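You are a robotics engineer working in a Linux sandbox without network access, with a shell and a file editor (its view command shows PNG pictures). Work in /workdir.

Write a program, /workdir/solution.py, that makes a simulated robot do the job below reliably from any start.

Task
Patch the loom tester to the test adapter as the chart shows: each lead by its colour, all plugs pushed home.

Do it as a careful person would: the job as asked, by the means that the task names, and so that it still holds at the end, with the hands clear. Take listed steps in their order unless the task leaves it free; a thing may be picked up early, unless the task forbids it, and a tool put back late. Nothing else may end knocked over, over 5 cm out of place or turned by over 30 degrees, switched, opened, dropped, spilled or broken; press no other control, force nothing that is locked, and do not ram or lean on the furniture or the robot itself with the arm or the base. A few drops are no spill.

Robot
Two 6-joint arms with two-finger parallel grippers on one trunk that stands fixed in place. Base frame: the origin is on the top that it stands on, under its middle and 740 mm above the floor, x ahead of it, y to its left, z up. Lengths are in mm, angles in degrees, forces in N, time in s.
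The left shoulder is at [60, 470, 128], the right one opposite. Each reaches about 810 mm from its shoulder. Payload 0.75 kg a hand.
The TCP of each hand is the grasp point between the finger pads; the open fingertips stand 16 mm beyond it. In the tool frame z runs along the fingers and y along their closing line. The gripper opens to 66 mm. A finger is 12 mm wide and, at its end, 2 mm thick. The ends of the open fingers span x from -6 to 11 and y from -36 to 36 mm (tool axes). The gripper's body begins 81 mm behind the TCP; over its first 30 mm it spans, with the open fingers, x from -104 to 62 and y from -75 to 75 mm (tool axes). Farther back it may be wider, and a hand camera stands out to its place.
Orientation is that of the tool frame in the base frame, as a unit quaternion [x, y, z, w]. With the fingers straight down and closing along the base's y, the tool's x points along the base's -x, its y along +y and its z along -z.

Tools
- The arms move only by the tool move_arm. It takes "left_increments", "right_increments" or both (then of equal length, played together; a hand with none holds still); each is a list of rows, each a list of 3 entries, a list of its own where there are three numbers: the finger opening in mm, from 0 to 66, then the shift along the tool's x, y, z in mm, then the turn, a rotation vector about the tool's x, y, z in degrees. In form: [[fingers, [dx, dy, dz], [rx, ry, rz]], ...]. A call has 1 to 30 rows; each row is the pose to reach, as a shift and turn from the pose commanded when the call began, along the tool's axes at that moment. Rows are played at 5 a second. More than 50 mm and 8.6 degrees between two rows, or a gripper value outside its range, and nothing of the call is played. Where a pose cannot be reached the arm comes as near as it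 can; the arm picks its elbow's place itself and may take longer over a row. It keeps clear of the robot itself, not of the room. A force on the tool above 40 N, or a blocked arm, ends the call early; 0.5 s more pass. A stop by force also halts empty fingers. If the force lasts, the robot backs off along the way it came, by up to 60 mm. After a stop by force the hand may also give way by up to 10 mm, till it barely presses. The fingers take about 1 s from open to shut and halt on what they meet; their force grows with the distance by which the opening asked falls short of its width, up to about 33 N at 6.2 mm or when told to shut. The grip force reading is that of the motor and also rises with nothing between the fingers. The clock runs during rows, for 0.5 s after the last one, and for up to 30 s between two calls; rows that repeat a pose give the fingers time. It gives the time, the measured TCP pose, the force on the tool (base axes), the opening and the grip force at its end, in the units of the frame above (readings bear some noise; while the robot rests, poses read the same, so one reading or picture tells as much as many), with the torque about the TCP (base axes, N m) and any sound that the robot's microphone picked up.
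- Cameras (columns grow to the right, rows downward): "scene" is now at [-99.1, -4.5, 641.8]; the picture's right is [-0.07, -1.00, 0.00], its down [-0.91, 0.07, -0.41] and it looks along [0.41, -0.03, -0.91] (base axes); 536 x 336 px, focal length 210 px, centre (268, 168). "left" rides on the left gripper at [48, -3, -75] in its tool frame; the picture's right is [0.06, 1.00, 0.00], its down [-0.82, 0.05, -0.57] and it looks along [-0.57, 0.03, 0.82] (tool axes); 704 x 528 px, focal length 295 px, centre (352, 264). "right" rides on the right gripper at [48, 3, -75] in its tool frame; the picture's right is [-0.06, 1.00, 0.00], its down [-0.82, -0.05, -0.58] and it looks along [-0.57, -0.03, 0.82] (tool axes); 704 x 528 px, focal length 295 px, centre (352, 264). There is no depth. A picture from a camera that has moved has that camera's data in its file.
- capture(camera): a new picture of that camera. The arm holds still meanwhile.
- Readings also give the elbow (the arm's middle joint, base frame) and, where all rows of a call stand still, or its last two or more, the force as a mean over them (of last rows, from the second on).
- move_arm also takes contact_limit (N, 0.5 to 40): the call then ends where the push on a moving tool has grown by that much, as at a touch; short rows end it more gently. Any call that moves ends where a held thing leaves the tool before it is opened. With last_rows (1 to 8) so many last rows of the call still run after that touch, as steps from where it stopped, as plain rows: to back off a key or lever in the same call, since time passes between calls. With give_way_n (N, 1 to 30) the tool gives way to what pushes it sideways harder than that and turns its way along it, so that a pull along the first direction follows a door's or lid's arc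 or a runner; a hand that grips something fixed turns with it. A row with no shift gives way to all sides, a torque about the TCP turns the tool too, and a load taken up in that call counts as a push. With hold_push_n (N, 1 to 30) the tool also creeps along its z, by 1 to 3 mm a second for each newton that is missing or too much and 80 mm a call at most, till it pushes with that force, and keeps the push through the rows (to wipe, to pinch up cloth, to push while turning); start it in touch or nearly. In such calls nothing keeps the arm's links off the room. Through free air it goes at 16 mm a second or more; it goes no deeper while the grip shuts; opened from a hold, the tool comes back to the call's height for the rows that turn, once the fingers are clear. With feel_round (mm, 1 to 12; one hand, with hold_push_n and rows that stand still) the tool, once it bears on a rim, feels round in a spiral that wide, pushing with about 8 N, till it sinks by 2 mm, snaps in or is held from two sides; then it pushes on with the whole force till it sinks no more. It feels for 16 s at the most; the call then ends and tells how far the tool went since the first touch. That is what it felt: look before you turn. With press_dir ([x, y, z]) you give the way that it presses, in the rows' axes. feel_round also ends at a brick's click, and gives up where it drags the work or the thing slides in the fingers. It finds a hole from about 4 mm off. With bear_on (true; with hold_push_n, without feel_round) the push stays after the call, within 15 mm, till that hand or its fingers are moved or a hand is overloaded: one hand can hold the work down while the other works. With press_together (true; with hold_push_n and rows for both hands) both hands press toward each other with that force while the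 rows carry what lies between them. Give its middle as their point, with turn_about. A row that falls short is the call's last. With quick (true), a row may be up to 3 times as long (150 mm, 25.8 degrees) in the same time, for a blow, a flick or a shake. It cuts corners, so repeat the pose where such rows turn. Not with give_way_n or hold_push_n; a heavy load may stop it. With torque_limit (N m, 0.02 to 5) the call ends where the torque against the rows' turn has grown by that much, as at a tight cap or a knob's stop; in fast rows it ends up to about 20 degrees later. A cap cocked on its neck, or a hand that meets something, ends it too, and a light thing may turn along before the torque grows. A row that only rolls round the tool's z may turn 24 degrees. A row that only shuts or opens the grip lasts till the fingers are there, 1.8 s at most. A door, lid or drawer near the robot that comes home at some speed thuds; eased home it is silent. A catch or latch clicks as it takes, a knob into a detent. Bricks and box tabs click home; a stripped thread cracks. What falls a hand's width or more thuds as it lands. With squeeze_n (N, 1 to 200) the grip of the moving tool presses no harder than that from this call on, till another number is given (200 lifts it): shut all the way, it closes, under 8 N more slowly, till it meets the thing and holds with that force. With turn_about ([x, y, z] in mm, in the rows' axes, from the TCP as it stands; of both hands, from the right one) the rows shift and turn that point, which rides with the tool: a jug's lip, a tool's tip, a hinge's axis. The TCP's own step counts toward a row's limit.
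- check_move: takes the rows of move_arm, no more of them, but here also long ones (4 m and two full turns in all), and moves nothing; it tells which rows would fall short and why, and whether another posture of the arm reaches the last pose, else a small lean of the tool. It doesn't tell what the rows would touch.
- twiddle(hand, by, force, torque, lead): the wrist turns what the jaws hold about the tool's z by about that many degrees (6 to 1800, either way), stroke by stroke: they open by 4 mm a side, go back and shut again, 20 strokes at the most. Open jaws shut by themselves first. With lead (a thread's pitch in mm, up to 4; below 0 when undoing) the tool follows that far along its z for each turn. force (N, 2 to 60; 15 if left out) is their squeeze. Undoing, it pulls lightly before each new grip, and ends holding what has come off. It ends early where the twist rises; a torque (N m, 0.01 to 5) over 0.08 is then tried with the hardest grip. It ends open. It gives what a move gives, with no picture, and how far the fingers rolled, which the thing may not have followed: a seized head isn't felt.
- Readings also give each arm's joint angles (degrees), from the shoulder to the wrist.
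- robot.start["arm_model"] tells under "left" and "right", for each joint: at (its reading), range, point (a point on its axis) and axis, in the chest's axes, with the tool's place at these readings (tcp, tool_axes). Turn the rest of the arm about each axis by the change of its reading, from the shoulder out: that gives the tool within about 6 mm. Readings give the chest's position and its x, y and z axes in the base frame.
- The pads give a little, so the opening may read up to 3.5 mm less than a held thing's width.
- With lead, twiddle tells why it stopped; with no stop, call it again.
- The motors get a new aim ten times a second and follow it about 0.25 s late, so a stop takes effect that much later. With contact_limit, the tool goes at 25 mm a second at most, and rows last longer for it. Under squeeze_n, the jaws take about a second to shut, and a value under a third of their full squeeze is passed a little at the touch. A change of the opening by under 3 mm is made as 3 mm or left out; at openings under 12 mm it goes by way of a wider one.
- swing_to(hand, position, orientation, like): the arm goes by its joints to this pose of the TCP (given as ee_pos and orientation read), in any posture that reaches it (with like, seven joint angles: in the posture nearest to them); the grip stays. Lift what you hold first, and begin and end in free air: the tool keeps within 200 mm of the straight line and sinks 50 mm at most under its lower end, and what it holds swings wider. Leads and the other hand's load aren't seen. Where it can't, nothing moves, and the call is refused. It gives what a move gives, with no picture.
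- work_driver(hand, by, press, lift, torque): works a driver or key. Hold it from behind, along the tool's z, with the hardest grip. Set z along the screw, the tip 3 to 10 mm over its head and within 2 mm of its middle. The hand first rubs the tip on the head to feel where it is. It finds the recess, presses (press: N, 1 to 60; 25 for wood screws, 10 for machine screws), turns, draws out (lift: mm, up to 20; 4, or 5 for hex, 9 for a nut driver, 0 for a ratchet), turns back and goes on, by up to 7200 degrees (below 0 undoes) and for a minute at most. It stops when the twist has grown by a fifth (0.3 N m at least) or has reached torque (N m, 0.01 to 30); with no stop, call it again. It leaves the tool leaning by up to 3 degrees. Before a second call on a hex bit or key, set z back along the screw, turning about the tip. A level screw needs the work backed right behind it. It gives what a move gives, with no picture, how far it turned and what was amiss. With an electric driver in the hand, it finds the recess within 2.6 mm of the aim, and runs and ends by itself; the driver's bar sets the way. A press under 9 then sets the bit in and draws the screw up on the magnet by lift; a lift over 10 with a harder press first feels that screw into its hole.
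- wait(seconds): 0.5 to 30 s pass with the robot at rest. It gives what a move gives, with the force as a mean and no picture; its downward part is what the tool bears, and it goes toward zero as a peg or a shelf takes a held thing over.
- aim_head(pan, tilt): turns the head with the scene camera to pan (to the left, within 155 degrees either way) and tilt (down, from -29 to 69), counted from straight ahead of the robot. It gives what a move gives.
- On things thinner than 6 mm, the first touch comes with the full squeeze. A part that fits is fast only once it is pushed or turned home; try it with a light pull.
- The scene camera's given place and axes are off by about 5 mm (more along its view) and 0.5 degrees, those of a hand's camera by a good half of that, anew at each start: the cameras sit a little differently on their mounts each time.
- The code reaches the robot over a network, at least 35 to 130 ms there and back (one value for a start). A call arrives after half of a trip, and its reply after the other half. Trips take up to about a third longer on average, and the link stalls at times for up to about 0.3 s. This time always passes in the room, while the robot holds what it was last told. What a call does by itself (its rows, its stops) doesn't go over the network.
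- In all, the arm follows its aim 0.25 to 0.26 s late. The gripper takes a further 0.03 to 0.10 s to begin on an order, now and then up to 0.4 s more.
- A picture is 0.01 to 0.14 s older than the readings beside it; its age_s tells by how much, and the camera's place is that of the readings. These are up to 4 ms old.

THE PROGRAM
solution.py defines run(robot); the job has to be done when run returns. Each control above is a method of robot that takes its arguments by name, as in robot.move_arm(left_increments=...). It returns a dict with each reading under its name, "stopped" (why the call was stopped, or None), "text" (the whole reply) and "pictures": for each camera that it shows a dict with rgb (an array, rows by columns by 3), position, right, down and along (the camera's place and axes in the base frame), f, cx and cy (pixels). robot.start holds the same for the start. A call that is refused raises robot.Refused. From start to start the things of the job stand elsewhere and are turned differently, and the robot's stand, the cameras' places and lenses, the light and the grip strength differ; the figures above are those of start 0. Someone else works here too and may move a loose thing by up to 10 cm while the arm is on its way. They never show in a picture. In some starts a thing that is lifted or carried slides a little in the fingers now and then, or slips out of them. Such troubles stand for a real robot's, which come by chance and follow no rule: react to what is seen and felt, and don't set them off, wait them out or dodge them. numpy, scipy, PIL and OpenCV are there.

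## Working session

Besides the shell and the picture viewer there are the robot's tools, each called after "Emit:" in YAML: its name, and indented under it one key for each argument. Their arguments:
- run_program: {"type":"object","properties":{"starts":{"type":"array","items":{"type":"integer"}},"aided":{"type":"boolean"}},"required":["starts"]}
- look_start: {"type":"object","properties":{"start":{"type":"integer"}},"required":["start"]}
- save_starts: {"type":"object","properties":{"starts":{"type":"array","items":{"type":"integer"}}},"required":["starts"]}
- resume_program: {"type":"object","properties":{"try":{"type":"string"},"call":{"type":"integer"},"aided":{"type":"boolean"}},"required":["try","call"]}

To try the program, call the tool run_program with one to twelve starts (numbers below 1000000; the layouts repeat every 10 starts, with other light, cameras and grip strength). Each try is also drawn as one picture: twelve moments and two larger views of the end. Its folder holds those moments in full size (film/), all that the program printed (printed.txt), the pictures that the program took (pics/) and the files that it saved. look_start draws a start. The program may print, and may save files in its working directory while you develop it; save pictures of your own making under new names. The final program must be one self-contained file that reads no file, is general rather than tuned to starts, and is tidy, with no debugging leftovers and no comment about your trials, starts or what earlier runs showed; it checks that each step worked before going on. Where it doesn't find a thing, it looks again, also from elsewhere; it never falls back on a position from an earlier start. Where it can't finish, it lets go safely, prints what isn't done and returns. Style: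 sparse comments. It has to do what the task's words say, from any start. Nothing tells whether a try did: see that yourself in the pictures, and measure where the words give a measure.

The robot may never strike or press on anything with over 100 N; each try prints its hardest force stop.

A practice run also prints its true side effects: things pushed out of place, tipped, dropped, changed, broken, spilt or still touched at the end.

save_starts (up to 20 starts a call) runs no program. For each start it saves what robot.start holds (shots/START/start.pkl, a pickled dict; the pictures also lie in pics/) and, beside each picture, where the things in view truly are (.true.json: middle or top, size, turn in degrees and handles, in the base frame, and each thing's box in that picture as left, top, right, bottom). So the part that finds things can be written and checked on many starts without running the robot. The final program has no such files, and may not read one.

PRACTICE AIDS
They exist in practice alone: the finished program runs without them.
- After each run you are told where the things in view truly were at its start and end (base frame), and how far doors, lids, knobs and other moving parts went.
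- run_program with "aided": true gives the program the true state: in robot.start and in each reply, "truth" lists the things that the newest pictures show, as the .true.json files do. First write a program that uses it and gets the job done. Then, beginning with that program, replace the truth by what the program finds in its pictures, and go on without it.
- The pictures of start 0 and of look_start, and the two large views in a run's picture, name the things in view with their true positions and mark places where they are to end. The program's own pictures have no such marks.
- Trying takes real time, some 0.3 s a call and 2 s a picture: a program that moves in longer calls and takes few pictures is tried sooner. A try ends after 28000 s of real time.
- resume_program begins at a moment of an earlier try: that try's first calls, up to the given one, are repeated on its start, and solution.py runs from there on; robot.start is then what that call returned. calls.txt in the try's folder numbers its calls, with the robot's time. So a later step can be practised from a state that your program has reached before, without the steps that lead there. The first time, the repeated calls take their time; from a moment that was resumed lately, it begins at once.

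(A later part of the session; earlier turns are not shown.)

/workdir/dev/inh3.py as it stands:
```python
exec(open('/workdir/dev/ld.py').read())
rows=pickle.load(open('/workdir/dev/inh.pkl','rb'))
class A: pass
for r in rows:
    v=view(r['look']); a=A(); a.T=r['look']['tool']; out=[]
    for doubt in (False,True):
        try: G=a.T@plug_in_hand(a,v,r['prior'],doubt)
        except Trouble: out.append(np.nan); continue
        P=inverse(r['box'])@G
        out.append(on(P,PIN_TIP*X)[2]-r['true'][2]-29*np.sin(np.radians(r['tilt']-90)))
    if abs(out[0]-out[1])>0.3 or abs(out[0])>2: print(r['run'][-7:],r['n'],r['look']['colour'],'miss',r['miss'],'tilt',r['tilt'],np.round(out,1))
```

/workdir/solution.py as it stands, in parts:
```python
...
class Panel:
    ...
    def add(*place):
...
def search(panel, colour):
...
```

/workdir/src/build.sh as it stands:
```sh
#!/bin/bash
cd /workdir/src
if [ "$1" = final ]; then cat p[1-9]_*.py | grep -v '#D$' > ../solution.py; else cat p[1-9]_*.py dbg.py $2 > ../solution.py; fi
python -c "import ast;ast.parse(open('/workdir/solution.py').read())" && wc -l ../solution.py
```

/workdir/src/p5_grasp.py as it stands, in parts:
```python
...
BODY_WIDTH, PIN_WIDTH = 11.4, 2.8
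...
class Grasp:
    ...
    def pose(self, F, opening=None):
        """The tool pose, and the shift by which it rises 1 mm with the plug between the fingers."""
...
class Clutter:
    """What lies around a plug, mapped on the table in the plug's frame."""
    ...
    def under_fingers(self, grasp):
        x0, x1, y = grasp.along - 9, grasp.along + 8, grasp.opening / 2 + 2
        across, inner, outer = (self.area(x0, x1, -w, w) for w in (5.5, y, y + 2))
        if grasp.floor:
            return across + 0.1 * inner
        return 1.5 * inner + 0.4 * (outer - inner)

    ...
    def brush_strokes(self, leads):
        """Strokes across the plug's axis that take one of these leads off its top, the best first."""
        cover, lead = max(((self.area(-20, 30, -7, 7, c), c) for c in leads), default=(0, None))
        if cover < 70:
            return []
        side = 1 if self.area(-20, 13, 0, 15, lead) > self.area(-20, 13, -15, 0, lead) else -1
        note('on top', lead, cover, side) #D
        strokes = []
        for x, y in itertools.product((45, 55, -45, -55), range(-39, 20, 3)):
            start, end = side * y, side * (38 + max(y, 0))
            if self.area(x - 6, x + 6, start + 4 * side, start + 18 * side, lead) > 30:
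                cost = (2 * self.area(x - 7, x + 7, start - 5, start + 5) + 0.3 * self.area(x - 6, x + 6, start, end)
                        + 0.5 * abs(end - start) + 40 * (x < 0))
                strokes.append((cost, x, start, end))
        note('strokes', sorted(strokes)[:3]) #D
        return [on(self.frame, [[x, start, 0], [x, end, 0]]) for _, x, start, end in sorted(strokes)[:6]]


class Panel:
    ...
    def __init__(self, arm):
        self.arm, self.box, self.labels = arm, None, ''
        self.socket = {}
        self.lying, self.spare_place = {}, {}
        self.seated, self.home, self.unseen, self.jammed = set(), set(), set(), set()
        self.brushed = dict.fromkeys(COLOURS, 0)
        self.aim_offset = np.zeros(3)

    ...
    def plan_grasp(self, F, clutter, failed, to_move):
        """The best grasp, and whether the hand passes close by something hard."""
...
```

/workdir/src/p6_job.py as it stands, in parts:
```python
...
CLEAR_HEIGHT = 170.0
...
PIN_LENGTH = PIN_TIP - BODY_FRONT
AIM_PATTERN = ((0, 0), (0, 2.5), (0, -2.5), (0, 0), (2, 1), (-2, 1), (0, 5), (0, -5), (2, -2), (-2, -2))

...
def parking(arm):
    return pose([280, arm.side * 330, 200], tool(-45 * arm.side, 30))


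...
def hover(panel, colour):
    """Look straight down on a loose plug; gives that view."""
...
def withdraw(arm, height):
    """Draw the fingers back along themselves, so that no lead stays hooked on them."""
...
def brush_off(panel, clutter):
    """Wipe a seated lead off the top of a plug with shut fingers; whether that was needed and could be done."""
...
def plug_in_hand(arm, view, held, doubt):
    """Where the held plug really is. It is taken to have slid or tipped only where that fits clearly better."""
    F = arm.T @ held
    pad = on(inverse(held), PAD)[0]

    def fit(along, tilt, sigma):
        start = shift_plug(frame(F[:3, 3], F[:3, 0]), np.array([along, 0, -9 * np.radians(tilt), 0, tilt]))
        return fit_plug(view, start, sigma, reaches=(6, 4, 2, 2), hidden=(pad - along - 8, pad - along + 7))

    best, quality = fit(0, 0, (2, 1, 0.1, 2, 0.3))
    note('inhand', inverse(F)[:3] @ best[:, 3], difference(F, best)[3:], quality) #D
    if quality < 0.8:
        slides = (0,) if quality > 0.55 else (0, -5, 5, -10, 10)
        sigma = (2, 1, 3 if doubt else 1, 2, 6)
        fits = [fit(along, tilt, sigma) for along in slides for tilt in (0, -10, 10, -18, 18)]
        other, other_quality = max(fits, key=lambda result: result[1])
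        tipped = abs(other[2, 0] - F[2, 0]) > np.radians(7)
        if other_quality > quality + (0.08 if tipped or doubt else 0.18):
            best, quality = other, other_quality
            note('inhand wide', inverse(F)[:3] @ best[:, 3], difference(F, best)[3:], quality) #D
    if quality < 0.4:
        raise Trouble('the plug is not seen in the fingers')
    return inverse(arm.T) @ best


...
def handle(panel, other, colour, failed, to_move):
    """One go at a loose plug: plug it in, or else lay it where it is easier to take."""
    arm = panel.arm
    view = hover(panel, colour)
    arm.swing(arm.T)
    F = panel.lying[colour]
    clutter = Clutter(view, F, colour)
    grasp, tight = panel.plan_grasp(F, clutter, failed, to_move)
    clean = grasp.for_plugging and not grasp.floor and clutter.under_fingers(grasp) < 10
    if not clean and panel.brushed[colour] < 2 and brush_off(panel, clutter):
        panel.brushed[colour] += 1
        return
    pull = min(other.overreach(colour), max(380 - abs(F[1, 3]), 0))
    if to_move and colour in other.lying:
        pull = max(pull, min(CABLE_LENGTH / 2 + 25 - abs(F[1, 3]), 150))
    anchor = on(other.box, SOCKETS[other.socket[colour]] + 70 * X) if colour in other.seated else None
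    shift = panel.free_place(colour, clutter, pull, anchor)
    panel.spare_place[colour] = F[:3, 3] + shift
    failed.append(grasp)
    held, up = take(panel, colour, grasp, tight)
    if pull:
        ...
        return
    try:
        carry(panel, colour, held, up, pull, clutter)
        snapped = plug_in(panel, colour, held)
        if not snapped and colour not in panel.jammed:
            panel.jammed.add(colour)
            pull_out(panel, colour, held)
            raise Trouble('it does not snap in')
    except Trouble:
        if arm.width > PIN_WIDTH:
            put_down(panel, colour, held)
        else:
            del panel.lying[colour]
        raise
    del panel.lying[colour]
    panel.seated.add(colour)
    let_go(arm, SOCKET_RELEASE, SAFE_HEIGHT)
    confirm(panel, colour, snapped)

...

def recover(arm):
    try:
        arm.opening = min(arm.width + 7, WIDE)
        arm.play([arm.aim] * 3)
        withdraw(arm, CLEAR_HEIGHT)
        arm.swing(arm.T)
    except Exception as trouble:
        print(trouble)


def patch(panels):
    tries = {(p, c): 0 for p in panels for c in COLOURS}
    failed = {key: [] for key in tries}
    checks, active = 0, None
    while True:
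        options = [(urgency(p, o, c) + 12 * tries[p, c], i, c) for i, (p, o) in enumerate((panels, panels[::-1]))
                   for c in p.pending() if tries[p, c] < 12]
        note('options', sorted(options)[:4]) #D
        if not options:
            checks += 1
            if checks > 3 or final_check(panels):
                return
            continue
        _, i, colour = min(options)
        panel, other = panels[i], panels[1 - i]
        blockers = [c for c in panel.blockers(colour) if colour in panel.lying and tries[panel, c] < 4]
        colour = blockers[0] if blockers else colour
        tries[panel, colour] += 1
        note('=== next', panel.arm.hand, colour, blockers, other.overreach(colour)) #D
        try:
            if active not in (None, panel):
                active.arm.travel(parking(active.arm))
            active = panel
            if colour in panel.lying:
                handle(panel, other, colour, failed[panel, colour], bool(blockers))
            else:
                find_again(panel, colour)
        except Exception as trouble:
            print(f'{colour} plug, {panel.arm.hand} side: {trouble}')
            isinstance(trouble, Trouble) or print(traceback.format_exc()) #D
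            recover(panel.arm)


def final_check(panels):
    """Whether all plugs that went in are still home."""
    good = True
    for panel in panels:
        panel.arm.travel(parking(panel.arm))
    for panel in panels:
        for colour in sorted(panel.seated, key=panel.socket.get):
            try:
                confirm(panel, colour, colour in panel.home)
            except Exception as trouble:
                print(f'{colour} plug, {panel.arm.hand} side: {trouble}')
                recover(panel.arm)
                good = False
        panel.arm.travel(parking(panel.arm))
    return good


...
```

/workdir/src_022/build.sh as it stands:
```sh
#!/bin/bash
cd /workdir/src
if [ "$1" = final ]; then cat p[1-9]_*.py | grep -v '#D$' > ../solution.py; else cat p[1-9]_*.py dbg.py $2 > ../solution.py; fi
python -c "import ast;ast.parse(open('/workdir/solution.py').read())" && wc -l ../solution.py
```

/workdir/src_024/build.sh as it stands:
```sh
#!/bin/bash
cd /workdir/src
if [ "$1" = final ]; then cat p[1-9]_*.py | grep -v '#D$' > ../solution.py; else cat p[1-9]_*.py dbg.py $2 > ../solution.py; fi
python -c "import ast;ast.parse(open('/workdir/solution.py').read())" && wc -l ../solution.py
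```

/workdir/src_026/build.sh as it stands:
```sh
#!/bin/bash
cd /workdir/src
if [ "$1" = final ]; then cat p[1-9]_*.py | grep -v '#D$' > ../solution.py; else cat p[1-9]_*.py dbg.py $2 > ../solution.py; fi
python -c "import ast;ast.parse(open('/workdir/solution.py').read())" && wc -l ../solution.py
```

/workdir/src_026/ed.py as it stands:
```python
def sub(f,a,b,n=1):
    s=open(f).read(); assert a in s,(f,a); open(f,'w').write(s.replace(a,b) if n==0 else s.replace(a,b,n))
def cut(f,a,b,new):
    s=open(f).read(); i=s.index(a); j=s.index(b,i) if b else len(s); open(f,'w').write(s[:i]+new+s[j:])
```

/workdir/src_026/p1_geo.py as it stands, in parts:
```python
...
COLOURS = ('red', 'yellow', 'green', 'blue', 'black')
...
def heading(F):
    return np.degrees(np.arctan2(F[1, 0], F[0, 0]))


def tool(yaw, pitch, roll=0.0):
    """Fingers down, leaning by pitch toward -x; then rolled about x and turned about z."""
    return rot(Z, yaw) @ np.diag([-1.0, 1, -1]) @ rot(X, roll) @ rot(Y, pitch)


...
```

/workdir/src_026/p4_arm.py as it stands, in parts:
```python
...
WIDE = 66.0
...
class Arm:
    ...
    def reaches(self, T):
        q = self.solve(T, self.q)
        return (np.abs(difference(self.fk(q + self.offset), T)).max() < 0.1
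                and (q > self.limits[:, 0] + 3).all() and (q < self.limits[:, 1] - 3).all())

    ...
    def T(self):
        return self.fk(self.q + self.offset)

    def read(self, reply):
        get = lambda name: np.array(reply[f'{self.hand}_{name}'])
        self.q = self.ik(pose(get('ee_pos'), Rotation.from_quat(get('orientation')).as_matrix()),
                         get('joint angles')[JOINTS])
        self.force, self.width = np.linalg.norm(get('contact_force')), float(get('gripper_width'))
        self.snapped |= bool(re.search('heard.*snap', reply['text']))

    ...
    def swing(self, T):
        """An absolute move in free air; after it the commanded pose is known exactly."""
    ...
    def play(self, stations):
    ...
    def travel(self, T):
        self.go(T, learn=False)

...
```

View /tmp/m.png

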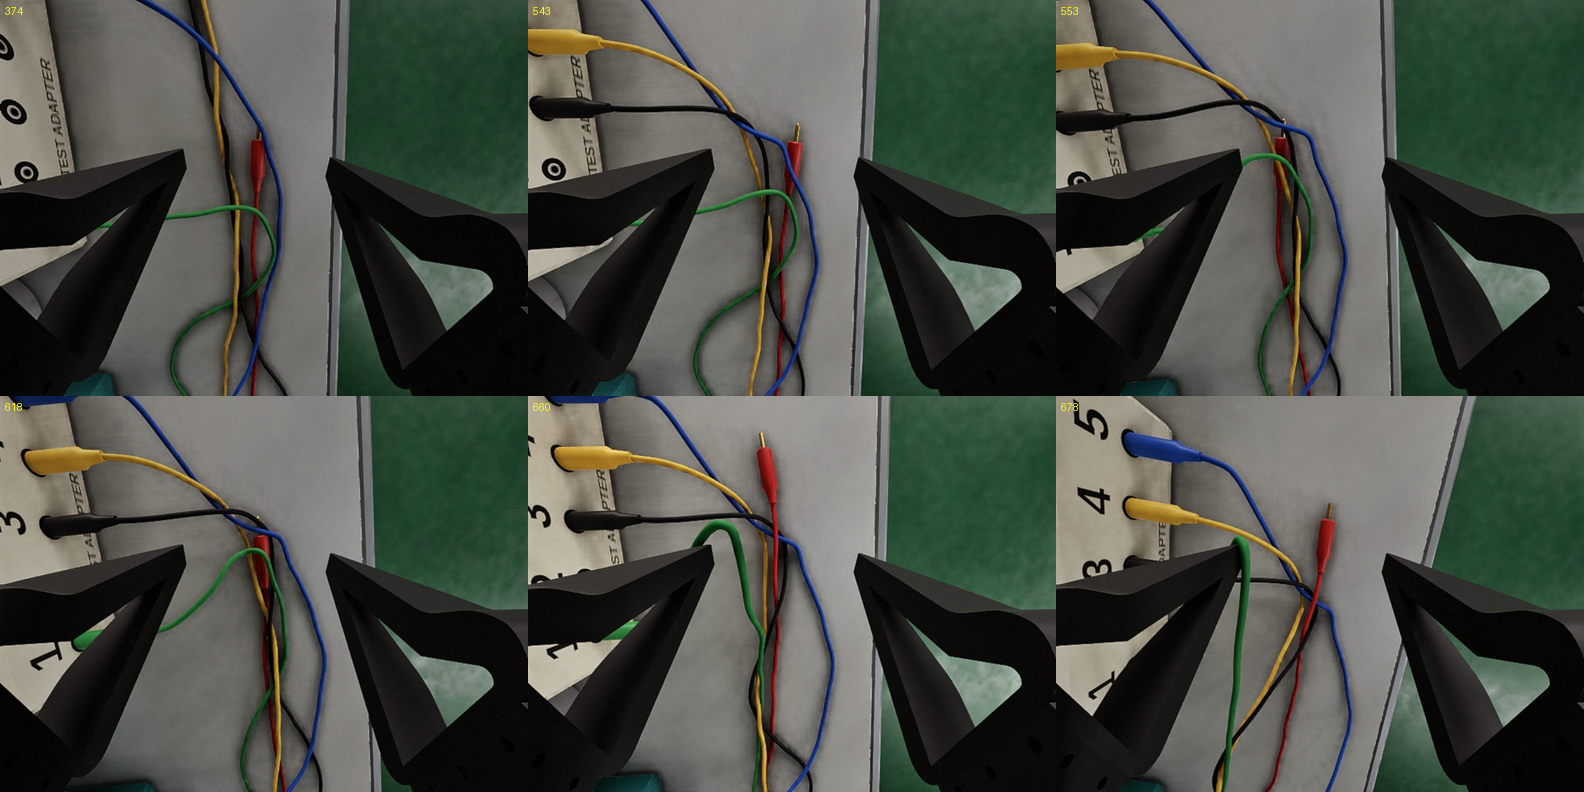

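```bash
cd /workdir/src; cat > /tmp/e.py <<'E'
exec(open('ed.py').read())
f='p5_grasp.py'
sub(f,"        self.brushed = dict.fromkeys(COLOURS, 0)\n","")
sub(f,'''for _, x, start, end in sorted(strokes)[:6]]''','''for cost, x, start, end in sorted(strokes) if cost < 90]''')
f='p6_job.py'
cut(f,'    view = hover(panel, colour)\n    arm.swing','    pull = min(other.overreach','''    for strokes in range(3):
        view = hover(panel, colour)
        arm.swing(arm.T)
        F = panel.lying[colour]
        clutter = Clutter(view, F, colour)
        grasp, tight = panel.plan_grasp(F, clutter, failed, to_move)
        clean = not grasp.floor and clutter.under_fingers(grasp) < 10
        if clean or strokes == 2 or not brush_off(panel, clutter):
            break
''')
sub(f,'''    except Trouble:
        if arm.width > PIN_WIDTH:
''','''    except Trouble as trouble:
        if isinstance(trouble, Stopped):
            # Where the plug came from, no lead is taut.
            panel.spare_place[colour] = F[:3, 3]
        if arm.width > PIN_WIDTH:
''')
cut(f,'def recover(arm):','def patch(','''def recover(arm):
    """Let go, draw back, and turn the fingers down so that a lead slides off them."""
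    try:
        arm.opening = min(arm.width + 7, WIDE)
        arm.play([arm.aim] * 3)
        withdraw(arm, CLEAR_HEIGHT)
        upright = pose([*arm.T[:2, 3], CLEAR_HEIGHT], tool(heading(arm.T) - 180, -10))
        if arm.reaches(upright):
            arm.travel(upright)
        arm.swing(arm.T)
    except Exception as trouble:
        print(trouble)


def park(arm):
    for _ in range(3):
        try:
            return arm.travel(parking(arm))
        except Trouble as trouble:
            print(trouble)
            recover(arm)


''')
sub(f,'''        try:
            if active not in (None, panel):
                active.arm.travel(parking(active.arm))
            active = panel
''','''        if active not in (None, panel):
            park(active.arm)
        active = panel
        try:
''')
sub(f,'panel.arm.travel(parking(panel.arm))','park(panel.arm)',0)
E
python /tmp/e.py; python - <<'E'
s=open('x3.py').read(); open('x4.py','w').write(s[:s.index('FAKE=')])
E
./build.sh x x4.py; cd ..; sed -n '/^\[540#/,/^\[634#/p' runs/029_start124/printed.txt | grep -A1 "aimed\|enter 9\|inhand \[" | grep -v "^--\|enter 5\|enter 12\|settle\|rings" | cut -c1-80 | head -42
```

```text
1611 ../solution.py
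[559#70] inhand [ 1.6 -0.1 -0. ] [ 0.1  0.2 -0.1] 0.74
      truth [155.0, 140.0, 46.0] 97
[562#70] aimed 0 0 [136.7 137.6  46.1]
      truth [144.0, 140.0, 47.0] 97
[564#70] enter 9 [-0.9 -0.5 -0.5] 18.35
[568#71] inhand [ 0.   0.1 -0. ] [0.1 0.2 0.2] 0.79
      truth [157.0, 140.0, 45.0] 97
[569#71] aimed 0 2.50 [136.  137.2  48.5]
      truth [143.0, 139.0, 49.0] 97
[571#71] enter 9 [-0.8  0.6  0.3] 18.86
[574#72] inhand [-0. -0. -0.] [0.4 0.2 0. ] 0.82
      truth [157.0, 140.0, 46.0] 97
[575#72] aimed 0 -2.50 [136.4 137.6  44.2]
      truth [144.0, 140.0, 45.0] 97
[577#72] enter 9 [-2.5  0.3 -1.6] 20.22
[581#73] inhand [-0.  0. -0.] [-0.1  0.1  0.2] 0.82
      truth [157.0, 140.0, 45.0] 97
[586#73] aimed 0 0 [136.3 137.6  46.4]
      truth [144.0, 140.0, 47.0] 96
[588#73] enter 9 [-0.9 -0.  -0.2] 18.57
[591#74] inhand [-0. -0. -0.] [ 0.4  0.1 -0. ] 0.80
      truth [156.0, 141.0, 46.0] 96
[593#74] aimed 2 1 [136.6 139.6  47.1]
      truth [144.0, 142.0, 48.0] 96
[595#74] enter 9 [-0.8  1.   0.6] 20.21
[598#75] inhand [-0.  0. -0.] [ 0.1  0.1 -0. ] 0.79
      truth [156.0, 140.0, 47.0] 97
[603#75] aimed -2 1 [136.1 136.6  47.5]
      truth [144.0, 139.0, 48.0] 96
[605#75] enter 9 [-0.7  0.   0.1] 17.44
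[609#76] inhand [-0.  0. -0.] [0.2 0.1 0. ] 0.83
      truth [157.0, 139.0, 47.0] 96
[612#76] aimed 0 5 [136.3 137.5  51.1]
      truth [144.0, 140.0, 52.0] 96
[614#76] enter 9 [-1.2  1.  -0.5] 10.83
[617#77] inhand [ 0.  0. -0.] [ 0.1  0.1 -0. ] 0.84
      truth [156.0, 140.0, 47.0] 96
[622#77] aimed 0 -5 [136.  139.6  40.5]
      truth [143.0, 142.0, 42.0] 96
[624#77] enter 9 [-5.6  0.   0.3] 16.68
[625#77] push 6 [-6.2  0.1 -3.1] [ 0.3 -0.6  0.3] [  5.1  -1.2 -15.5] False
```

```bash
cd /workdir/src; cat > /tmp/e.py <<'E'
exec(open('ed.py').read())
f='p6_job.py'
sub(f,'    if quality < 0.8:\n','    if quality < 0.8 or doubt:\n')
sub(f,'(0.08 if tipped or doubt else 0.18)','(0.04 if doubt else 0.08 if tipped else 0.18)')
sub(f,'((0, 0), (0, 2.5), (0, -2.5), (0, 0), (2, 1), (-2, 1), (0, 5), (0, -5), (2, -2), (-2, -2))','((0, 0), (0, 2.5), (0, -2.5), (0, 0), (0, -4.5), (0, 4.5), (2, 1), (-2, 1), (2, -2), (-2, -2))')
E
python /tmp/e.py; ./build.sh x x4.py; cd ..; python dev/inh.py 029_start124 | tail -1; python dev/inh3.py | awk '$5>0 || NR<0' | cut -c1-70
```

```text
1611 ../solution.py
26
tart124 359 blue miss 2 tilt 106 [-7.  -2.3]
tart124 372 blue miss 1 tilt 106 [-3.1 -1.9]
tart124 375 blue miss 1 tilt 94 [-2.5 -2.5]
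tart124 559 red miss 7 tilt 97 [-5.1 -0.7]
tart124 568 red miss 6 tilt 97 [-5.1 -4.7]
tart124 574 red miss 5 tilt 97 [-4.6 -4.6]
tart124 581 red miss 4 tilt 97 [-5.5 -5.5]
tart124 591 red miss 3 tilt 96 [-4.4 -0.3]
tart124 598 red miss 2 tilt 97 [-5.5 -1.8]
tart124 609 red miss 1 tilt 96 [-5.2 -5.2]
tart124 652 red miss 2 tilt 94 [-2.5 -2.5]
tart124 659 red miss 1 tilt 94 [-2.2 -2.2]
```

Emit:
run_program:
  starts: [114,124,134]
  aided: true

```text
start 114: the program ran to its end; ended at 612 s after 398 calls; force stops 0; side effects: none; picture: runs/030_start114/film.png
truly, at the start (base frame, mm): red patch lead middle [248.0, -151.0, 2.0]; red plug middle [225.0, -449.0, 7.0], turned -4.0 degrees; red plug middle [271.0, 148.0, 7.0], turned -7.0 degrees; yellow patch lead middle [158.0, 70.0, 3.0]; yellow plug middle [159.0, -228.0, 6.0], turned 0.0 degrees; yellow plug middle [153.0, 369.0, 6.0], turned -178.0 degrees; green patch lead middle [185.0, -55.0, 4.0]; green plug middle [174.0, -350.0, 6.0], turned -177.0 degrees; green plug middle [206.0, 240.0, 6.0], turned 3.0 degrees; blue patch lead middle [311.0, 67.0, 2.0]; blue plug middle [308.0, -232.0, 7.0], turned -2.0 degrees; blue plug middle [315.0, 366.0, 7.0], turned 179.0 degrees; black patch lead middle [188.0, -62.0, 4.0]; black plug middle [223.0, -359.0, 6.0], turned -175.0 degrees
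truly, at the end (base frame, mm): red patch lead middle [241.0, -58.0, 17.0]; red plug middle [123.0, -260.0, 45.0], turned 88.0 degrees; red plug middle [123.0, 140.0, 45.0], turned 89.0 degrees; yellow patch lead middle [206.0, 10.0, 22.0]; yellow plug middle [123.0, -220.0, 45.0], turned -90.0 degrees; yellow plug middle [123.0, 220.0, 45.0], turned -89.0 degrees; green patch lead middle [261.0, -32.0, 16.0]; green plug middle [123.0, -180.0, 45.0], turned 92.0 degrees; green plug middle [123.0, 100.0, 45.0], turned -88.0 degrees; blue patch lead middle [243.0, 72.0, 22.0]; blue plug middle [123.0, -140.0, 45.0], turned 92.0 degrees; blue plug middle [123.0, 260.0, 45.0], turned 89.0 degrees; black patch lead middle [176.0, -1.0, 15.0]; black plug middle [123.0, -100.0, 45.0], turned 88.0 degrees; black plug middle [123.0, 180.0, 45.0], turned -89.0 degrees

start 124: the program ran to its end; ended at 651 s after 448 calls; force stops 0; side effects: none; picture: runs/030_start124/film.png
truly, at the start (base frame, mm): red patch lead middle [248.0, -151.0, 2.0]; red plug middle [225.0, -449.0, 7.0], turned -4.0 degrees; red plug middle [271.0, 148.0, 7.0], turned -7.0 degrees; yellow patch lead middle [158.0, 70.0, 3.0]; yellow plug middle [159.0, -228.0, 6.0], turned 0.0 degrees; yellow plug middle [153.0, 369.0, 6.0], turned -178.0 degrees; green patch lead middle [185.0, -55.0, 4.0]; green plug middle [174.0, -350.0, 6.0], turned -177.0 degrees; green plug middle [206.0, 240.0, 6.0], turned 3.0 degrees; blue patch lead middle [311.0, 67.0, 2.0]; blue plug middle [308.0, -232.0, 7.0], turned -2.0 degrees; blue plug middle [315.0, 366.0, 7.0], turned 179.0 degrees; black patch lead middle [188.0, -62.0, 4.0]; black plug middle [223.0, -359.0, 6.0],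 turned -175.0 degrees
truly, at the end (base frame, mm): red patch lead middle [241.0, -59.0, 17.0]; red plug middle [123.0, -260.0, 45.0], turned 87.0 degrees; red plug middle [123.0, 140.0, 45.0], turned 89.0 degrees; yellow patch lead middle [205.0, 11.0, 22.0]; yellow plug middle [123.0, -220.0, 45.0], turned -88.0 degrees; yellow plug middle [123.0, 220.0, 45.0], turned -89.0 degrees; green patch lead middle [260.0, -39.0, 16.0]; green plug middle [123.0, -180.0, 45.0], turned 92.0 degrees; green plug middle [123.0, 100.0, 45.0], turned 89.0 degrees; blue patch lead middle [243.0, 73.0, 23.0]; blue plug middle [123.0, -140.0, 45.0], turned 92.0 degrees; blue plug middle [123.0, 260.0, 45.0], turned 89.0 degrees; black patch lead middle [175.0, -2.0, 15.0]; black plug middle [123.0, -100.0, 45.0], turned 88.0 degrees; black plug middle [123.0, 180.0, 45.0], turned -89.0 degrees

start 134: the program ran to its end; ended at 636 s after 433 calls; force stops 0; side effects: none; picture: runs/030_start134/film.png
truly, at the start (base frame, mm): red patch lead middle [248.0, -151.0, 2.0]; red plug middle [225.0, -449.0, 7.0], turned -4.0 degrees; red plug middle [271.0, 148.0, 7.0], turned -7.0 degrees; yellow patch lead middle [158.0, 70.0, 3.0]; yellow plug middle [159.0, -228.0, 6.0], turned 0.0 degrees; yellow plug middle [153.0, 369.0, 6.0], turned -178.0 degrees; green patch lead middle [185.0, -55.0, 4.0]; green plug middle [174.0, -350.0, 6.0], turned -177.0 degrees; green plug middle [206.0, 240.0, 6.0], turned 3.0 degrees; blue patch lead middle [311.0, 67.0, 2.0]; blue plug middle [308.0, -232.0, 7.0], turned -2.0 degrees; blue plug middle [315.0, 366.0, 7.0], turned 179.0 degrees; black patch lead middle [188.0, -62.0, 4.0]; black plug middle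 [223.0, -359.0, 6.0], turned -175.0 degrees
truly, at the end (base frame, mm): red patch lead middle [241.0, -59.0, 17.0]; red plug middle [123.0, -260.0, 45.0], turned 89.0 degrees; red plug middle [123.0, 140.0, 45.0], turned 89.0 degrees; yellow patch lead middle [206.0, 10.0, 22.0]; yellow plug middle [123.0, -220.0, 45.0], turned -88.0 degrees; yellow plug middle [123.0, 220.0, 45.0], turned -89.0 degrees; green patch lead middle [260.0, -31.0, 16.0]; green plug middle [123.0, -180.0, 45.0], turned 92.0 degrees; green plug middle [123.0, 100.0, 45.0], turned -89.0 degrees; blue patch lead middle [242.0, 71.0, 21.0]; blue plug middle [123.0, -140.0, 45.0], turned 92.0 degrees; blue plug middle [123.0, 260.0, 45.0], turned 89.0 degrees; black patch lead middle [176.0, -1.0, 15.0]; black plug middle [123.0, -100.0, 45.0], turned 88.0 degrees; black plug middle [123.0, 180.0, 45.0], turned -89.0 degrees
```

```bash
cd /workdir; python dev/dig.py 030
```

```text
030_start114 32:Lbla g(30,29,0,1,24) F15 | 65:Rbla g(30,0,0,-10,17) draw F11 | 98:Ryel pull38 g(0,0,0,-3,24,hi) move(105.00,-38.10) | 115:Lgre pull26 g(30,15,0,1,17) F11 | 151:Rgre g(30,-8,0,-3,24) F13 | 182:Lyel g(30,8,0,-3,24) F11 | 213:Ryel F10 | 243:Rblu F11 | 274:Lblu F11 | 304:Lred pull123 still g(30,0,0,-10,17,hi) BRUSH((51.20 45 27 -38) (51 F11 | 344:Rred F11 | final | All ten plugs are home. | calls 398 robot s 612.3 cpu 76
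030_start124 32:Lbla g(30,29,0,1,24) F11 | 63:Rbla g(30,0,0,-3,17,hi) draw F12 | 97:Ryel pull38 g(0,0,0,-3,17,hi) move(105.00,-37.63) | 116:Lgre pull25 g(30,0,8,1,20,hi) F12 | 152:Rgre g(30,0,-16,-3,24,hi) F11 | 191:Lyel g(30,15,0,-3,24) F11 | 222:Ryel g(30,0,0,-3,24,hi) F12 | 259:Rblu F11 | 297:Lblu miss miss F11 | 347:Lred pull123 still g(30,0,0,-10,17,hi) BRUSH((53.20 45 30 -38) (54 F10 | 389:Rred F12 | final | All ten plugs are home. | calls 448 robot s 651.3 cpu 76
030_start134 32:Lbla g(30,29,0,-3,24) F12 | 68:Rbla g(30,0,0,-7,17) draw F10 | 100:Ryel pull39 g(0,0,0,-3,24,hi) move(105.00,-39.00) | 121:Lgre pull24 g(30,8,0,1,17) F10 | 157:Rgre g(30,-8,0,-3,24) F11 | 190:Lyel g(30,8,0,-3,24) F12 | 227:Ryel F12 | 265:Rblu F11 | 292:Lblu wide F11 | 328:Lred pull121 still g(30,0,0,-10,17,hi) BRUSH((49.90 45 30 -38) (51 g(30,0,0,-3,20) F11 | 378:Rred F10 | final | All ten plugs are home. | calls 433 robot s 635.8 cpu 76
```

```bash
cd /workdir/src; ./build.sh final; cd ..; cat > dev/lint.py <<'E'
import ast,collections,builtins,symtable,re
src=open('/workdir/solution.py').read(); t=ast.parse(src)
loads=collections.Counter(n.id for n in ast.walk(t) if isinstance(n,ast.Name) and isinstance(n.ctx,ast.Load))
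attrs=collections.Counter(n.attr for n in ast.walk(t) if isinstance(n,ast.Attribute) and isinstance(n.ctx,ast.Load))
top=set()
for n in t.body:
    if isinstance(n,(ast.FunctionDef,ast.ClassDef)): top.add(n.name)
    elif isinstance(n,(ast.Assign,ast.AugAssign)): top|={x.id for x in ast.walk(n) if isinstance(x,ast.Name) and isinstance(x.ctx,ast.Store)}
    elif isinstance(n,(ast.Import,ast.ImportFrom)): top|={(a.asname or a.name) for a in n.names}
print('unused top',[n for n in top if not loads[n]])
for c in [n for n in t.body if isinstance(n,ast.ClassDef)]:
    u=[m.name for m in c.body if isinstance(m,ast.FunctionDef) and not attrs[m.name] and m.name!='__init__']+[x.attr for x in ast.walk(c) if isinstance(x,ast.Attribute) and isinstance(x.ctx,ast.Store) and not attrs[x.attr]]
    if u: print(c.name,u)
for f in [n for n in ast.walk(t) if isinstance(n,ast.FunctionDef)]:
    st={x.id for x in ast.walk(f) if isinstance(x,ast.Name) and isinstance(x.ctx,ast.Store)}|{a.arg for a in f.args.args}
    ld={x.id for x in ast.walk(f) if isinstance(x,ast.Name) and isinstance(x.ctx,ast.Load)}
    if st-ld-{'_','self'}: print(f.name,'unused local',st-ld-{'_','self'})
def walk(s):
    for y in s.get_symbols():
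        if y.is_global() and y.is_referenced() and y.get_name() not in top and not hasattr(builtins,y.get_name()): print('undefined',s.get_name(),y.get_name())
    for c in s.get_children(): walk(c)
walk(symtable.symtable(src,'s','exec'))
for i,l in enumerate(src.split('\n')):
    if len(l)>118 or re.search(r'note\(|traceback|STATE|#D|truth|pickle|open\(',l): print(i+1,l[:80])
E
python dev/lint.py; cp solution.py dev/final_v2.py; rm -rf src_031; cp -r src src_031
```

```text
1514 ../solution.py
unused top ['run']
```

Emit:
run_program:
  starts: [140,141,142,143,144,145,146,147,148,149]

```text
start 140: the program ran to its end; ended at 643 s after 423 calls; force stops 0; side effects: none; picture: runs/031_start140/film.png
truly, at the start (base frame, mm): red patch lead middle [161.0, -136.0, 2.0]; red plug middle [208.0, -428.0, 7.0], turned 179.0 degrees; yellow patch lead middle [137.0, -54.0, 3.0]; yellow plug middle [129.0, -352.0, 6.0], turned -2.0 degrees; yellow plug middle [148.0, 245.0, 6.0], turned 178.0 degrees; green patch lead middle [187.0, -85.0, 4.0]; green plug middle [161.0, -382.0, 6.0], turned -9.0 degrees; green plug middle [207.0, 213.0, 7.0], turned 161.0 degrees; blue patch lead middle [313.0, -60.0, 2.0]; blue plug middle [320.0, -359.0, 7.0], turned 0.0 degrees; blue plug middle [306.0, 239.0, 7.0], turned -178.0 degrees; black patch lead middle [206.0, 58.0, 2.0]; black plug middle [248.0, -238.0, 7.0], turned -170.0 degrees; black plug middle [163.0, 354.0, 7.0], turned 8.0 degrees
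truly, at the end (base frame, mm): red patch lead middle [234.0, -46.0, 17.0]; red plug middle [123.0, -260.0, 45.0], turned 89.0 degrees; red plug middle [123.0, 140.0, 45.0], turned -89.0 degrees; yellow patch lead middle [221.0, -4.0, 17.0]; yellow plug middle [123.0, -220.0, 45.0], turned -90.0 degrees; yellow plug middle [123.0, 220.0, 45.0], turned -90.0 degrees; green patch lead middle [255.0, -13.0, 16.0]; green plug middle [123.0, -180.0, 45.0], turned 92.0 degrees; green plug middle [123.0, 100.0, 45.0], turned -89.0 degrees; blue patch lead middle [243.0, 58.0, 22.0]; blue plug middle [123.0, -140.0, 45.0], turned -91.0 degrees; blue plug middle [123.0, 260.0, 45.0], turned 93.0 degrees; black patch lead middle [266.0, 42.0, 16.0]; black plug middle [123.0, -100.0, 45.0], turned 91.0 degrees; black plug middle [123.0, 180.0, 45.0], turned 89.0 degrees
Chart: A red 2, B yellow 4, C green 1, D blue 5, E black 3
All ten plugs are home.

start 141: the program ran to its end; ended at 649 s after 412 calls; force stops 0; side effects: none; picture: runs/031_start141/film.png
truly, at the start (base frame, mm): red patch lead middle [277.0, -59.0, 2.0]; red plug middle [291.0, -358.0, 7.0], turned 2.0 degrees; red plug middle [263.0, 239.0, 7.0], turned -175.0 degrees; yellow patch lead middle [150.0, 48.0, 3.0]; yellow plug middle [173.0, 346.0, 6.0], turned 175.0 degrees; green patch lead middle [206.0, -142.0, 3.0]; green plug middle [199.0, -441.0, 6.0], turned 179.0 degrees; green plug middle [246.0, 152.0, 6.0], turned -18.0 degrees; blue patch lead middle [315.0, 87.0, 2.0]; blue plug middle [314.0, -212.0, 7.0], turned -1.0 degrees; blue plug middle [315.0, 386.0, 7.0], turned -180.0 degrees; black patch lead middle [186.0, -22.0, 2.0]; black plug middle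 [159.0, -320.0, 7.0], turned -25.0 degrees; black plug middle [214.0, 275.0, 7.0], turned -7.0 degrees
truly, at the end (base frame, mm): red patch lead middle [243.0, -59.0, 21.0]; red plug middle [123.0, -260.0, 45.0], turned 87.0 degrees; red plug middle [123.0, 140.0, 45.0], turned 89.0 degrees; yellow patch lead middle [224.0, 0.0, 19.0]; yellow plug middle [123.0, -220.0, 45.0], turned 88.0 degrees; yellow plug middle [123.0, 220.0, 45.0], turned -89.0 degrees; green patch lead middle [261.0, -46.0, 16.0]; green plug middle [123.0, -180.0, 45.0], turned 91.0 degrees; green plug middle [123.0, 100.0, 45.0], turned 89.0 degrees; blue patch lead middle [244.0, 61.0, 24.0]; blue plug middle [123.0, 260.0, 45.0], turned -89.0 degrees; black patch lead middle [260.0, 31.0, 16.0]; black plug middle [123.0, 180.0, 45.0], turned 86.0 degrees
Chart: A red 2, B yellow 4, C green 1, D blue 5, E black 3
All ten plugs are home.

start 142: the program ran to its end; ended at 735 s after 479 calls; force stops 0; side effects: none; picture: runs/031_start142/film.png
truly, at the start (base frame, mm): red patch lead middle [244.0, -39.0, 2.0]; red plug middle [243.0, -338.0, 7.0], turned 0.0 degrees; red plug middle [246.0, 260.0, 7.0], turned -178.0 degrees; yellow patch lead middle [124.0, 44.0, 3.0]; yellow plug middle [112.0, 343.0, 6.0], turned -178.0 degrees; green patch lead middle [194.0, -46.0, 2.0]; green plug middle [197.0, -345.0, 7.0], turned -4.0 degrees; green plug middle [192.0, 253.0, 7.0], turned 0.0 degrees; blue patch lead middle [309.0, 28.0, 2.0]; blue plug middle [310.0, -271.0, 7.0], turned -1.0 degrees; blue plug middle [309.0, 327.0, 7.0], turned -180.0 degrees; black patch lead middle [288.0, -73.0, 2.0]; black plug middle [293.0, -372.0, 7.0], turned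 -177.0 degrees; black plug middle [282.0, 226.0, 7.0], turned 1.0 degrees
truly, at the end (base frame, mm): red patch lead middle [240.0, -57.0, 18.0]; red plug middle [123.0, -260.0, 45.0], turned 86.0 degrees; red plug middle [123.0, 140.0, 45.0], turned 88.0 degrees; yellow patch lead middle [220.0, 8.0, 17.0]; yellow plug middle [123.0, -220.0, 45.0], turned -89.0 degrees; yellow plug middle [123.0, 220.0, 45.0], turned -88.0 degrees; green patch lead middle [258.0, -11.0, 20.0]; green plug middle [123.0, -180.0, 45.0], turned 91.0 degrees; green plug middle [123.0, 100.0, 45.0], turned -89.0 degrees; blue patch lead middle [241.0, 47.0, 20.0]; blue plug middle [123.0, -140.0, 45.0], turned -101.0 degrees; blue plug middle [123.0, 260.0, 45.0], turned 88.0 degrees; black patch lead middle [263.0, 24.0, 16.0]; black plug middle [123.0, -100.0, 45.0], turned -91.0 degrees; black plug middle [123.0, 180.0, 45.0], turned 89.0 degrees
Chart: A red 2, B yellow 4, C green 1, D blue 5, E black 3
All ten plugs are home.

start 143: the program ran to its end; ended at 705 s after 444 calls; force stops 0; side effects: none; picture: runs/031_start143/film.png
truly, at the start (base frame, mm): red patch lead middle [266.0, -63.0, 3.0]; red plug middle [248.0, -362.0, 6.0], turned 176.0 degrees; red plug middle [287.0, 235.0, 7.0], turned 1.0 degrees; yellow patch lead middle [142.0, -38.0, 4.0]; yellow plug middle [132.0, -333.0, 6.0], turned -4.0 degrees; yellow plug middle [155.0, 256.0, 6.0], turned -176.0 degrees; green patch lead middle [191.0, -124.0, 3.0]; green plug middle [210.0, -415.0, 6.0], turned -168.0 degrees; blue patch lead middle [292.0, 24.0, 2.0]; blue plug middle [321.0, -273.0, 7.0], turned 5.0 degrees; blue plug middle [261.0, 322.0, 7.0], turned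 -175.0 degrees; black patch lead middle [175.0, 127.0, 3.0]; black plug middle [198.0, 420.0, 7.0], turned 4.0 degrees
truly, at the end (base frame, mm): red patch lead middle [242.0, -57.0, 19.0]; red plug middle [123.0, -260.0, 45.0], turned 90.0 degrees; red plug middle [123.0, 140.0, 45.0], turned 89.0 degrees; yellow patch lead middle [225.0, 2.0, 19.0]; yellow plug middle [123.0, -220.0, 45.0], turned 92.0 degrees; yellow plug middle [123.0, 220.0, 45.0], turned 89.0 degrees; green patch lead middle [251.0, -15.0, 18.0]; green plug middle [123.0, -180.0, 45.0], turned 91.0 degrees; green plug middle [123.0, 100.0, 45.0], turned -88.0 degrees; blue patch lead middle [245.0, 56.0, 21.0]; blue plug middle [123.0, -140.0, 45.0], turned -91.0 degrees; blue plug middle [123.0, 260.0, 45.0], turned 90.0 degrees; black patch lead middle [256.0, 51.0, 19.0]; black plug middle [123.0, -100.0, 45.0], turned 91.0 degrees; black plug middle [123.0, 180.0, 45.0], turned -89.0 degrees
Chart: A red 2, B yellow 4, C green 1, D blue 5, E black 3
All ten plugs are home.

start 144: the program ran to its end; ended at 591 s after 396 calls; force stops 0; side effects: none; picture: runs/031_start144/film.png
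truly, at the start (base frame, mm): red patch lead middle [248.0, -151.0, 2.0]; red plug middle [225.0, -449.0, 7.0], turned -4.0 degrees; red plug middle [271.0, 148.0, 7.0], turned -7.0 degrees; yellow patch lead middle [158.0, 70.0, 3.0]; yellow plug middle [159.0, -228.0, 6.0], turned 0.0 degrees; yellow plug middle [153.0, 369.0, 6.0], turned -178.0 degrees; green patch lead middle [185.0, -55.0, 4.0]; green plug middle [174.0, -350.0, 6.0], turned -177.0 degrees; green plug middle [206.0, 240.0, 6.0], turned 3.0 degrees; blue patch lead middle [311.0, 67.0, 2.0]; blue plug middle [308.0, -232.0, 7.0], turned -2.0 degrees; blue plug middle [315.0, 366.0, 7.0], turned 179.0 degrees; black patch lead middle [188.0, -62.0, 4.0]; black plug middle [223.0, -359.0, 6.0], turned -175.0 degrees
truly, at the end (base frame, mm): red patch lead middle [239.0, -45.0, 20.0]; red plug middle [123.0, -260.0, 45.0], turned 90.0 degrees; red plug middle [123.0, 140.0, 45.0], turned 89.0 degrees; yellow patch lead middle [225.0, 1.0, 19.0]; yellow plug middle [123.0, -220.0, 45.0], turned 89.0 degrees; yellow plug middle [123.0, 220.0, 45.0], turned -89.0 degrees; green patch lead middle [228.0, -24.0, 19.0]; green plug middle [123.0, -180.0, 45.0], turned -90.0 degrees; green plug middle [123.0, 100.0, 45.0], turned 89.0 degrees; blue patch lead middle [245.0, 60.0, 23.0]; blue plug middle [123.0, -140.0, 45.0], turned 90.0 degrees; blue plug middle [123.0, 260.0, 45.0], turned 89.0 degrees; black patch lead middle [252.0, 31.0, 16.0]; black plug middle [123.0, -100.0, 45.0], turned -91.0 degrees; black plug middle [123.0, 180.0, 45.0], turned -90.0 degrees
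Chart: A red 2, B yellow 4, C green 1, D blue 5, E black 3
All ten plugs are home.

start 145: the program ran to its end; ended at 688 s after 460 calls; force stops 0; side effects: none; picture: runs/031_start145/film.png
truly, at the start (base frame, mm): red patch lead middle [254.0, -86.0, 3.0]; red plug middle [258.0, -384.0, 6.0], turned 177.0 degrees; red plug middle [300.0, 204.0, 7.0], turned -19.0 degrees; yellow patch lead middle [121.0, -24.0, 3.0]; green patch lead middle [168.0, -46.0, 2.0]; green plug middle [150.0, -345.0, 7.0], turned 177.0 degrees; green plug middle [186.0, 252.0, 7.0], turned -4.0 degrees; blue patch lead middle [287.0, 73.0, 2.0]; blue plug middle [292.0, -224.0, 7.0], turned 178.0 degrees; blue plug middle [274.0, 371.0, 7.0], turned -179.0 degrees; black patch lead middle [148.0, 58.0, 3.0]; black plug middle [148.0, -241.0, 6.0], turned 0.0 degrees; black plug middle [157.0, 356.0, 6.0], turned 177.0 degrees
truly, at the end (base frame, mm): red patch lead middle [239.0, -49.0, 17.0]; red plug middle [123.0, -260.0, 45.0], turned -92.0 degrees; red plug middle [123.0, 140.0, 45.0], turned 90.0 degrees; yellow patch lead middle [222.0, 4.0, 19.0]; yellow plug middle [123.0, -220.0, 45.0], turned -90.0 degrees; yellow plug middle [123.0, 220.0, 45.0], turned -90.0 degrees; green patch lead middle [229.0, -12.0, 21.0]; green plug middle [123.0, -180.0, 45.0], turned -91.0 degrees; green plug middle [123.0, 100.0, 45.0], turned -89.0 degrees; blue patch lead middle [242.0, 58.0, 20.0]; blue plug middle [123.0, -140.0, 45.0], turned -92.0 degrees; blue plug middle [123.0, 260.0, 45.0], turned 95.0 degrees; black patch lead middle [243.0, 33.0, 20.0]; black plug middle [123.0, -100.0, 45.0], turned -91.0 degrees; black plug middle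 [123.0, 180.0, 45.0], turned -89.0 degrees
Chart: A red 2, B yellow 4, C green 1, D blue 5, E black 3
All ten plugs are home.

start 146: the program ran to its end; ended at 660 s after 422 calls; force stops 0; side effects: none; picture: runs/031_start146/film.png
truly, at the start (base frame, mm): red patch lead middle [262.0, -65.0, 2.0]; red plug middle [260.0, -364.0, 7.0], turned -1.0 degrees; red plug middle [264.0, 234.0, 7.0], turned -179.0 degrees; yellow patch lead middle [151.0, 75.0, 3.0]; yellow plug middle [141.0, -222.0, 6.0], turned 0.0 degrees; yellow plug middle [156.0, 371.0, 6.0], turned -179.0 degrees; green patch lead middle [169.0, -108.0, 3.0]; green plug middle [217.0, -402.0, 6.0], turned 8.0 degrees; blue patch lead middle [313.0, 8.0, 2.0]; blue plug middle [322.0, -291.0, 7.0], turned 1.0 degrees; blue plug middle [304.0, 306.0, 7.0], turned -178.0 degrees; black patch lead middle [280.0, 28.0, 2.0]; black plug middle [288.0, -271.0, 7.0], turned -176.0 degrees; black plug middle [271.0, 327.0, 7.0], turned 1.0 degrees
truly, at the end (base frame, mm): red patch lead middle [242.0, -60.0, 20.0]; red plug middle [123.0, -260.0, 45.0], turned 78.0 degrees; red plug middle [123.0, 140.0, 45.0], turned -88.0 degrees; yellow patch lead middle [223.0, 0.0, 17.0]; yellow plug middle [123.0, -220.0, 45.0], turned -90.0 degrees; yellow plug middle [123.0, 220.0, 45.0], turned -90.0 degrees; green patch lead middle [259.0, -26.0, 15.0]; green plug middle [123.0, -180.0, 45.0], turned 113.0 degrees; green plug middle [123.0, 100.0, 45.0], turned 89.0 degrees; blue patch lead middle [243.0, 59.0, 22.0]; blue plug middle [123.0, -140.0, 45.0], turned 116.0 degrees; blue plug middle [123.0, 260.0, 45.0], turned 93.0 degrees; black patch lead middle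 [264.0, 52.0, 17.0]; black plug middle [123.0, -100.0, 45.0], turned 91.0 degrees; black plug middle [123.0, 180.0, 45.0], turned 89.0 degrees
Chart: A red 2, B yellow 4, C green 1, D blue 5, E black 3
All ten plugs are home.

start 147: the program ran to its end; ended at 658 s after 426 calls; force stops 0; side effects: none; picture: runs/031_start147/film.png
truly, at the start (base frame, mm): red patch lead middle [256.0, -59.0, 3.0]; red plug middle [240.0, -358.0, 6.0], turned -2.0 degrees; red plug middle [264.0, 239.0, 6.0], turned 177.0 degrees; yellow patch lead middle [125.0, -32.0, 3.0]; green patch lead middle [247.0, -72.0, 2.0]; green plug middle [285.0, -366.0, 6.0], turned -180.0 degrees; green plug middle [237.0, 223.0, 7.0], turned -10.0 degrees; blue patch lead middle [303.0, 18.0, 2.0]; blue plug middle [312.0, -280.0, 7.0], turned -180.0 degrees; blue plug middle [293.0, 317.0, 7.0], turned -177.0 degrees; black patch lead middle [196.0, 83.0, 4.0]; black plug middle [295.0, -177.0, 8.0], turned -148.0 degrees; black plug middle [214.0, 376.0, 6.0], turned -8.0 degrees
truly, at the end (base frame, mm): red patch lead middle [245.0, -55.0, 20.0]; red plug middle [123.0, -260.0, 45.0], turned -99.0 degrees; red plug middle [123.0, 140.0, 45.0], turned -68.0 degrees; yellow patch lead middle [222.0, 0.0, 18.0]; yellow plug middle [123.0, -220.0, 45.0], turned -90.0 degrees; yellow plug middle [123.0, 220.0, 45.0], turned -90.0 degrees; green patch lead middle [255.0, -47.0, 17.0]; green plug middle [123.0, -180.0, 45.0], turned 91.0 degrees; green plug middle [123.0, 100.0, 45.0], turned 89.0 degrees; blue patch lead middle [244.0, 58.0, 23.0]; blue plug middle [123.0, -140.0, 45.0], turned -93.0 degrees; blue plug middle [123.0, 260.0, 45.0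], turned 93.0 degrees; black patch lead middle [251.0, 16.0, 22.0]; black plug middle [123.0, -100.0, 45.0], turned 91.0 degrees; black plug middle [123.0, 180.0, 45.0], turned 89.0 degrees
Chart: A red 2, B yellow 4, C green 1, D blue 5, E black 3
All ten plugs are home.

start 148: the program ran to its end; ended at 748 s after 488 calls; force stops 0; side effects: none; picture: runs/031_start148/film.png
truly, at the start (base frame, mm): red patch lead middle [137.0, -71.0, 2.0]; red plug middle [158.0, -370.0, 7.0], turned 4.0 degrees; yellow patch lead middle [140.0, -22.0, 3.0]; yellow plug middle [153.0, 273.0, 6.0], turned 6.0 degrees; green patch lead middle [208.0, -91.0, 3.0]; green plug middle [224.0, -390.0, 7.0], turned -175.0 degrees; green plug middle [179.0, 205.0, 7.0], turned 33.0 degrees; blue patch lead middle [187.0, 129.0, 3.0]; blue plug middle [228.0, 425.0, 7.0], turned 176.0 degrees; black patch lead middle [181.0, 1.0, 3.0]; black plug middle [164.0, -297.0, 7.0], turned -4.0 degrees; black plug middle [196.0, 300.0, 7.0], turned -180.0 degrees
truly, at the end (base frame, mm): red patch lead middle [234.0, -47.0, 19.0]; red plug middle [123.0, -260.0, 45.0], turned -86.0 degrees; red plug middle [123.0, 140.0, 45.0], turned -89.0 degrees; yellow patch lead middle [222.0, -6.0, 19.0]; yellow plug middle [123.0, -220.0, 45.0], turned -90.0 degrees; yellow plug middle [123.0, 220.0, 45.0], turned -90.0 degrees; green patch lead middle [261.0, -34.0, 19.0]; green plug middle [123.0, -180.0, 45.0], turned 90.0 degrees; green plug middle [123.0, 100.0, 45.0], turned 89.0 degrees; blue patch lead middle [242.0, 57.0, 19.0]; blue plug middle [123.0, -140.0, 45.0], turned -90.0 degrees; blue plug middle [123.0, 260.0, 45.0], turned -89.0 degrees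; black patch lead middle [251.0, 26.0, 17.0]; black plug middle [123.0, -100.0, 45.0], turned 91.0 degrees; black plug middle [123.0, 180.0, 45.0], turned 90.0 degrees
Chart: A red 2, B yellow 4, C green 1, D blue 5, E black 3
All ten plugs are home.

start 149: the program ran to its end; ended at 665 s after 465 calls; force stops 0; side effects: none; picture: runs/031_start149/film.png
truly, at the start (base frame, mm): red patch lead middle [213.0, -107.0, 4.0]; red plug middle [162.0, -379.0, 7.0], turned -170.0 degrees; red plug middle [211.0, 150.0, 7.0], turned 36.0 degrees; yellow patch lead middle [138.0, -19.0, 3.0]; yellow plug middle [141.0, -318.0, 6.0], turned 2.0 degrees; green patch lead middle [189.0, 26.0, 2.0]; green plug middle [176.0, -271.0, 7.0], turned 170.0 degrees; green plug middle [194.0, 325.0, 7.0], turned -2.0 degrees; blue patch lead middle [286.0, -28.0, 2.0]; blue plug middle [287.0, -327.0, 7.0], turned -1.0 degrees; blue plug middle [285.0, 271.0, 7.0], turned -179.0 degrees; black patch lead middle [259.0, 49.0, 2.0]; black plug middle [243.0, -249.0, 7.0], turned -179.0 degrees; black plug middle [276.0, 348.0, 7.0], turned -3.0 degrees
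truly, at the end (base frame, mm): red patch lead middle [234.0, -57.0, 17.0]; red plug middle [123.0, -260.0, 45.0], turned 90.0 degrees; red plug middle [123.0, 140.0, 45.0], turned 89.0 degrees; yellow patch lead middle [223.0, -4.0, 18.0]; yellow plug middle [123.0, -220.0, 45.0], turned -89.0 degrees; yellow plug middle [123.0, 220.0, 45.0], turned -90.0 degrees; green patch lead middle [250.0, -1.0, 19.0]; green plug middle [123.0, -180.0, 45.0], turned -92.0 degrees; green plug middle [123.0, 100.0, 45.0], turned 89.0 degrees; blue patch lead middle [243.0, 57.0, 24.0]; blue plug middle [123.0, -140.0, 45.0], turned -91.0 degrees; blue plug middle [123.0, 260.0, 45.0], turned 93.0 degrees; black patch lead middle [252.0, 40.0, 17.0]; black plug middle [123.0, -100.0, 45.0], turned -92.0 degrees; black plug middle [123.0, 180.0, 45.0], turned 90.0 degrees
Chart: A red 2, B yellow 4, C green 1, D blue 5, E black 3
yellow plug, left side: the left arm was stopped in row 5 (left hand): the held thing left the tool; the commanded pose is now the measured one
All ten plugs are home.
```

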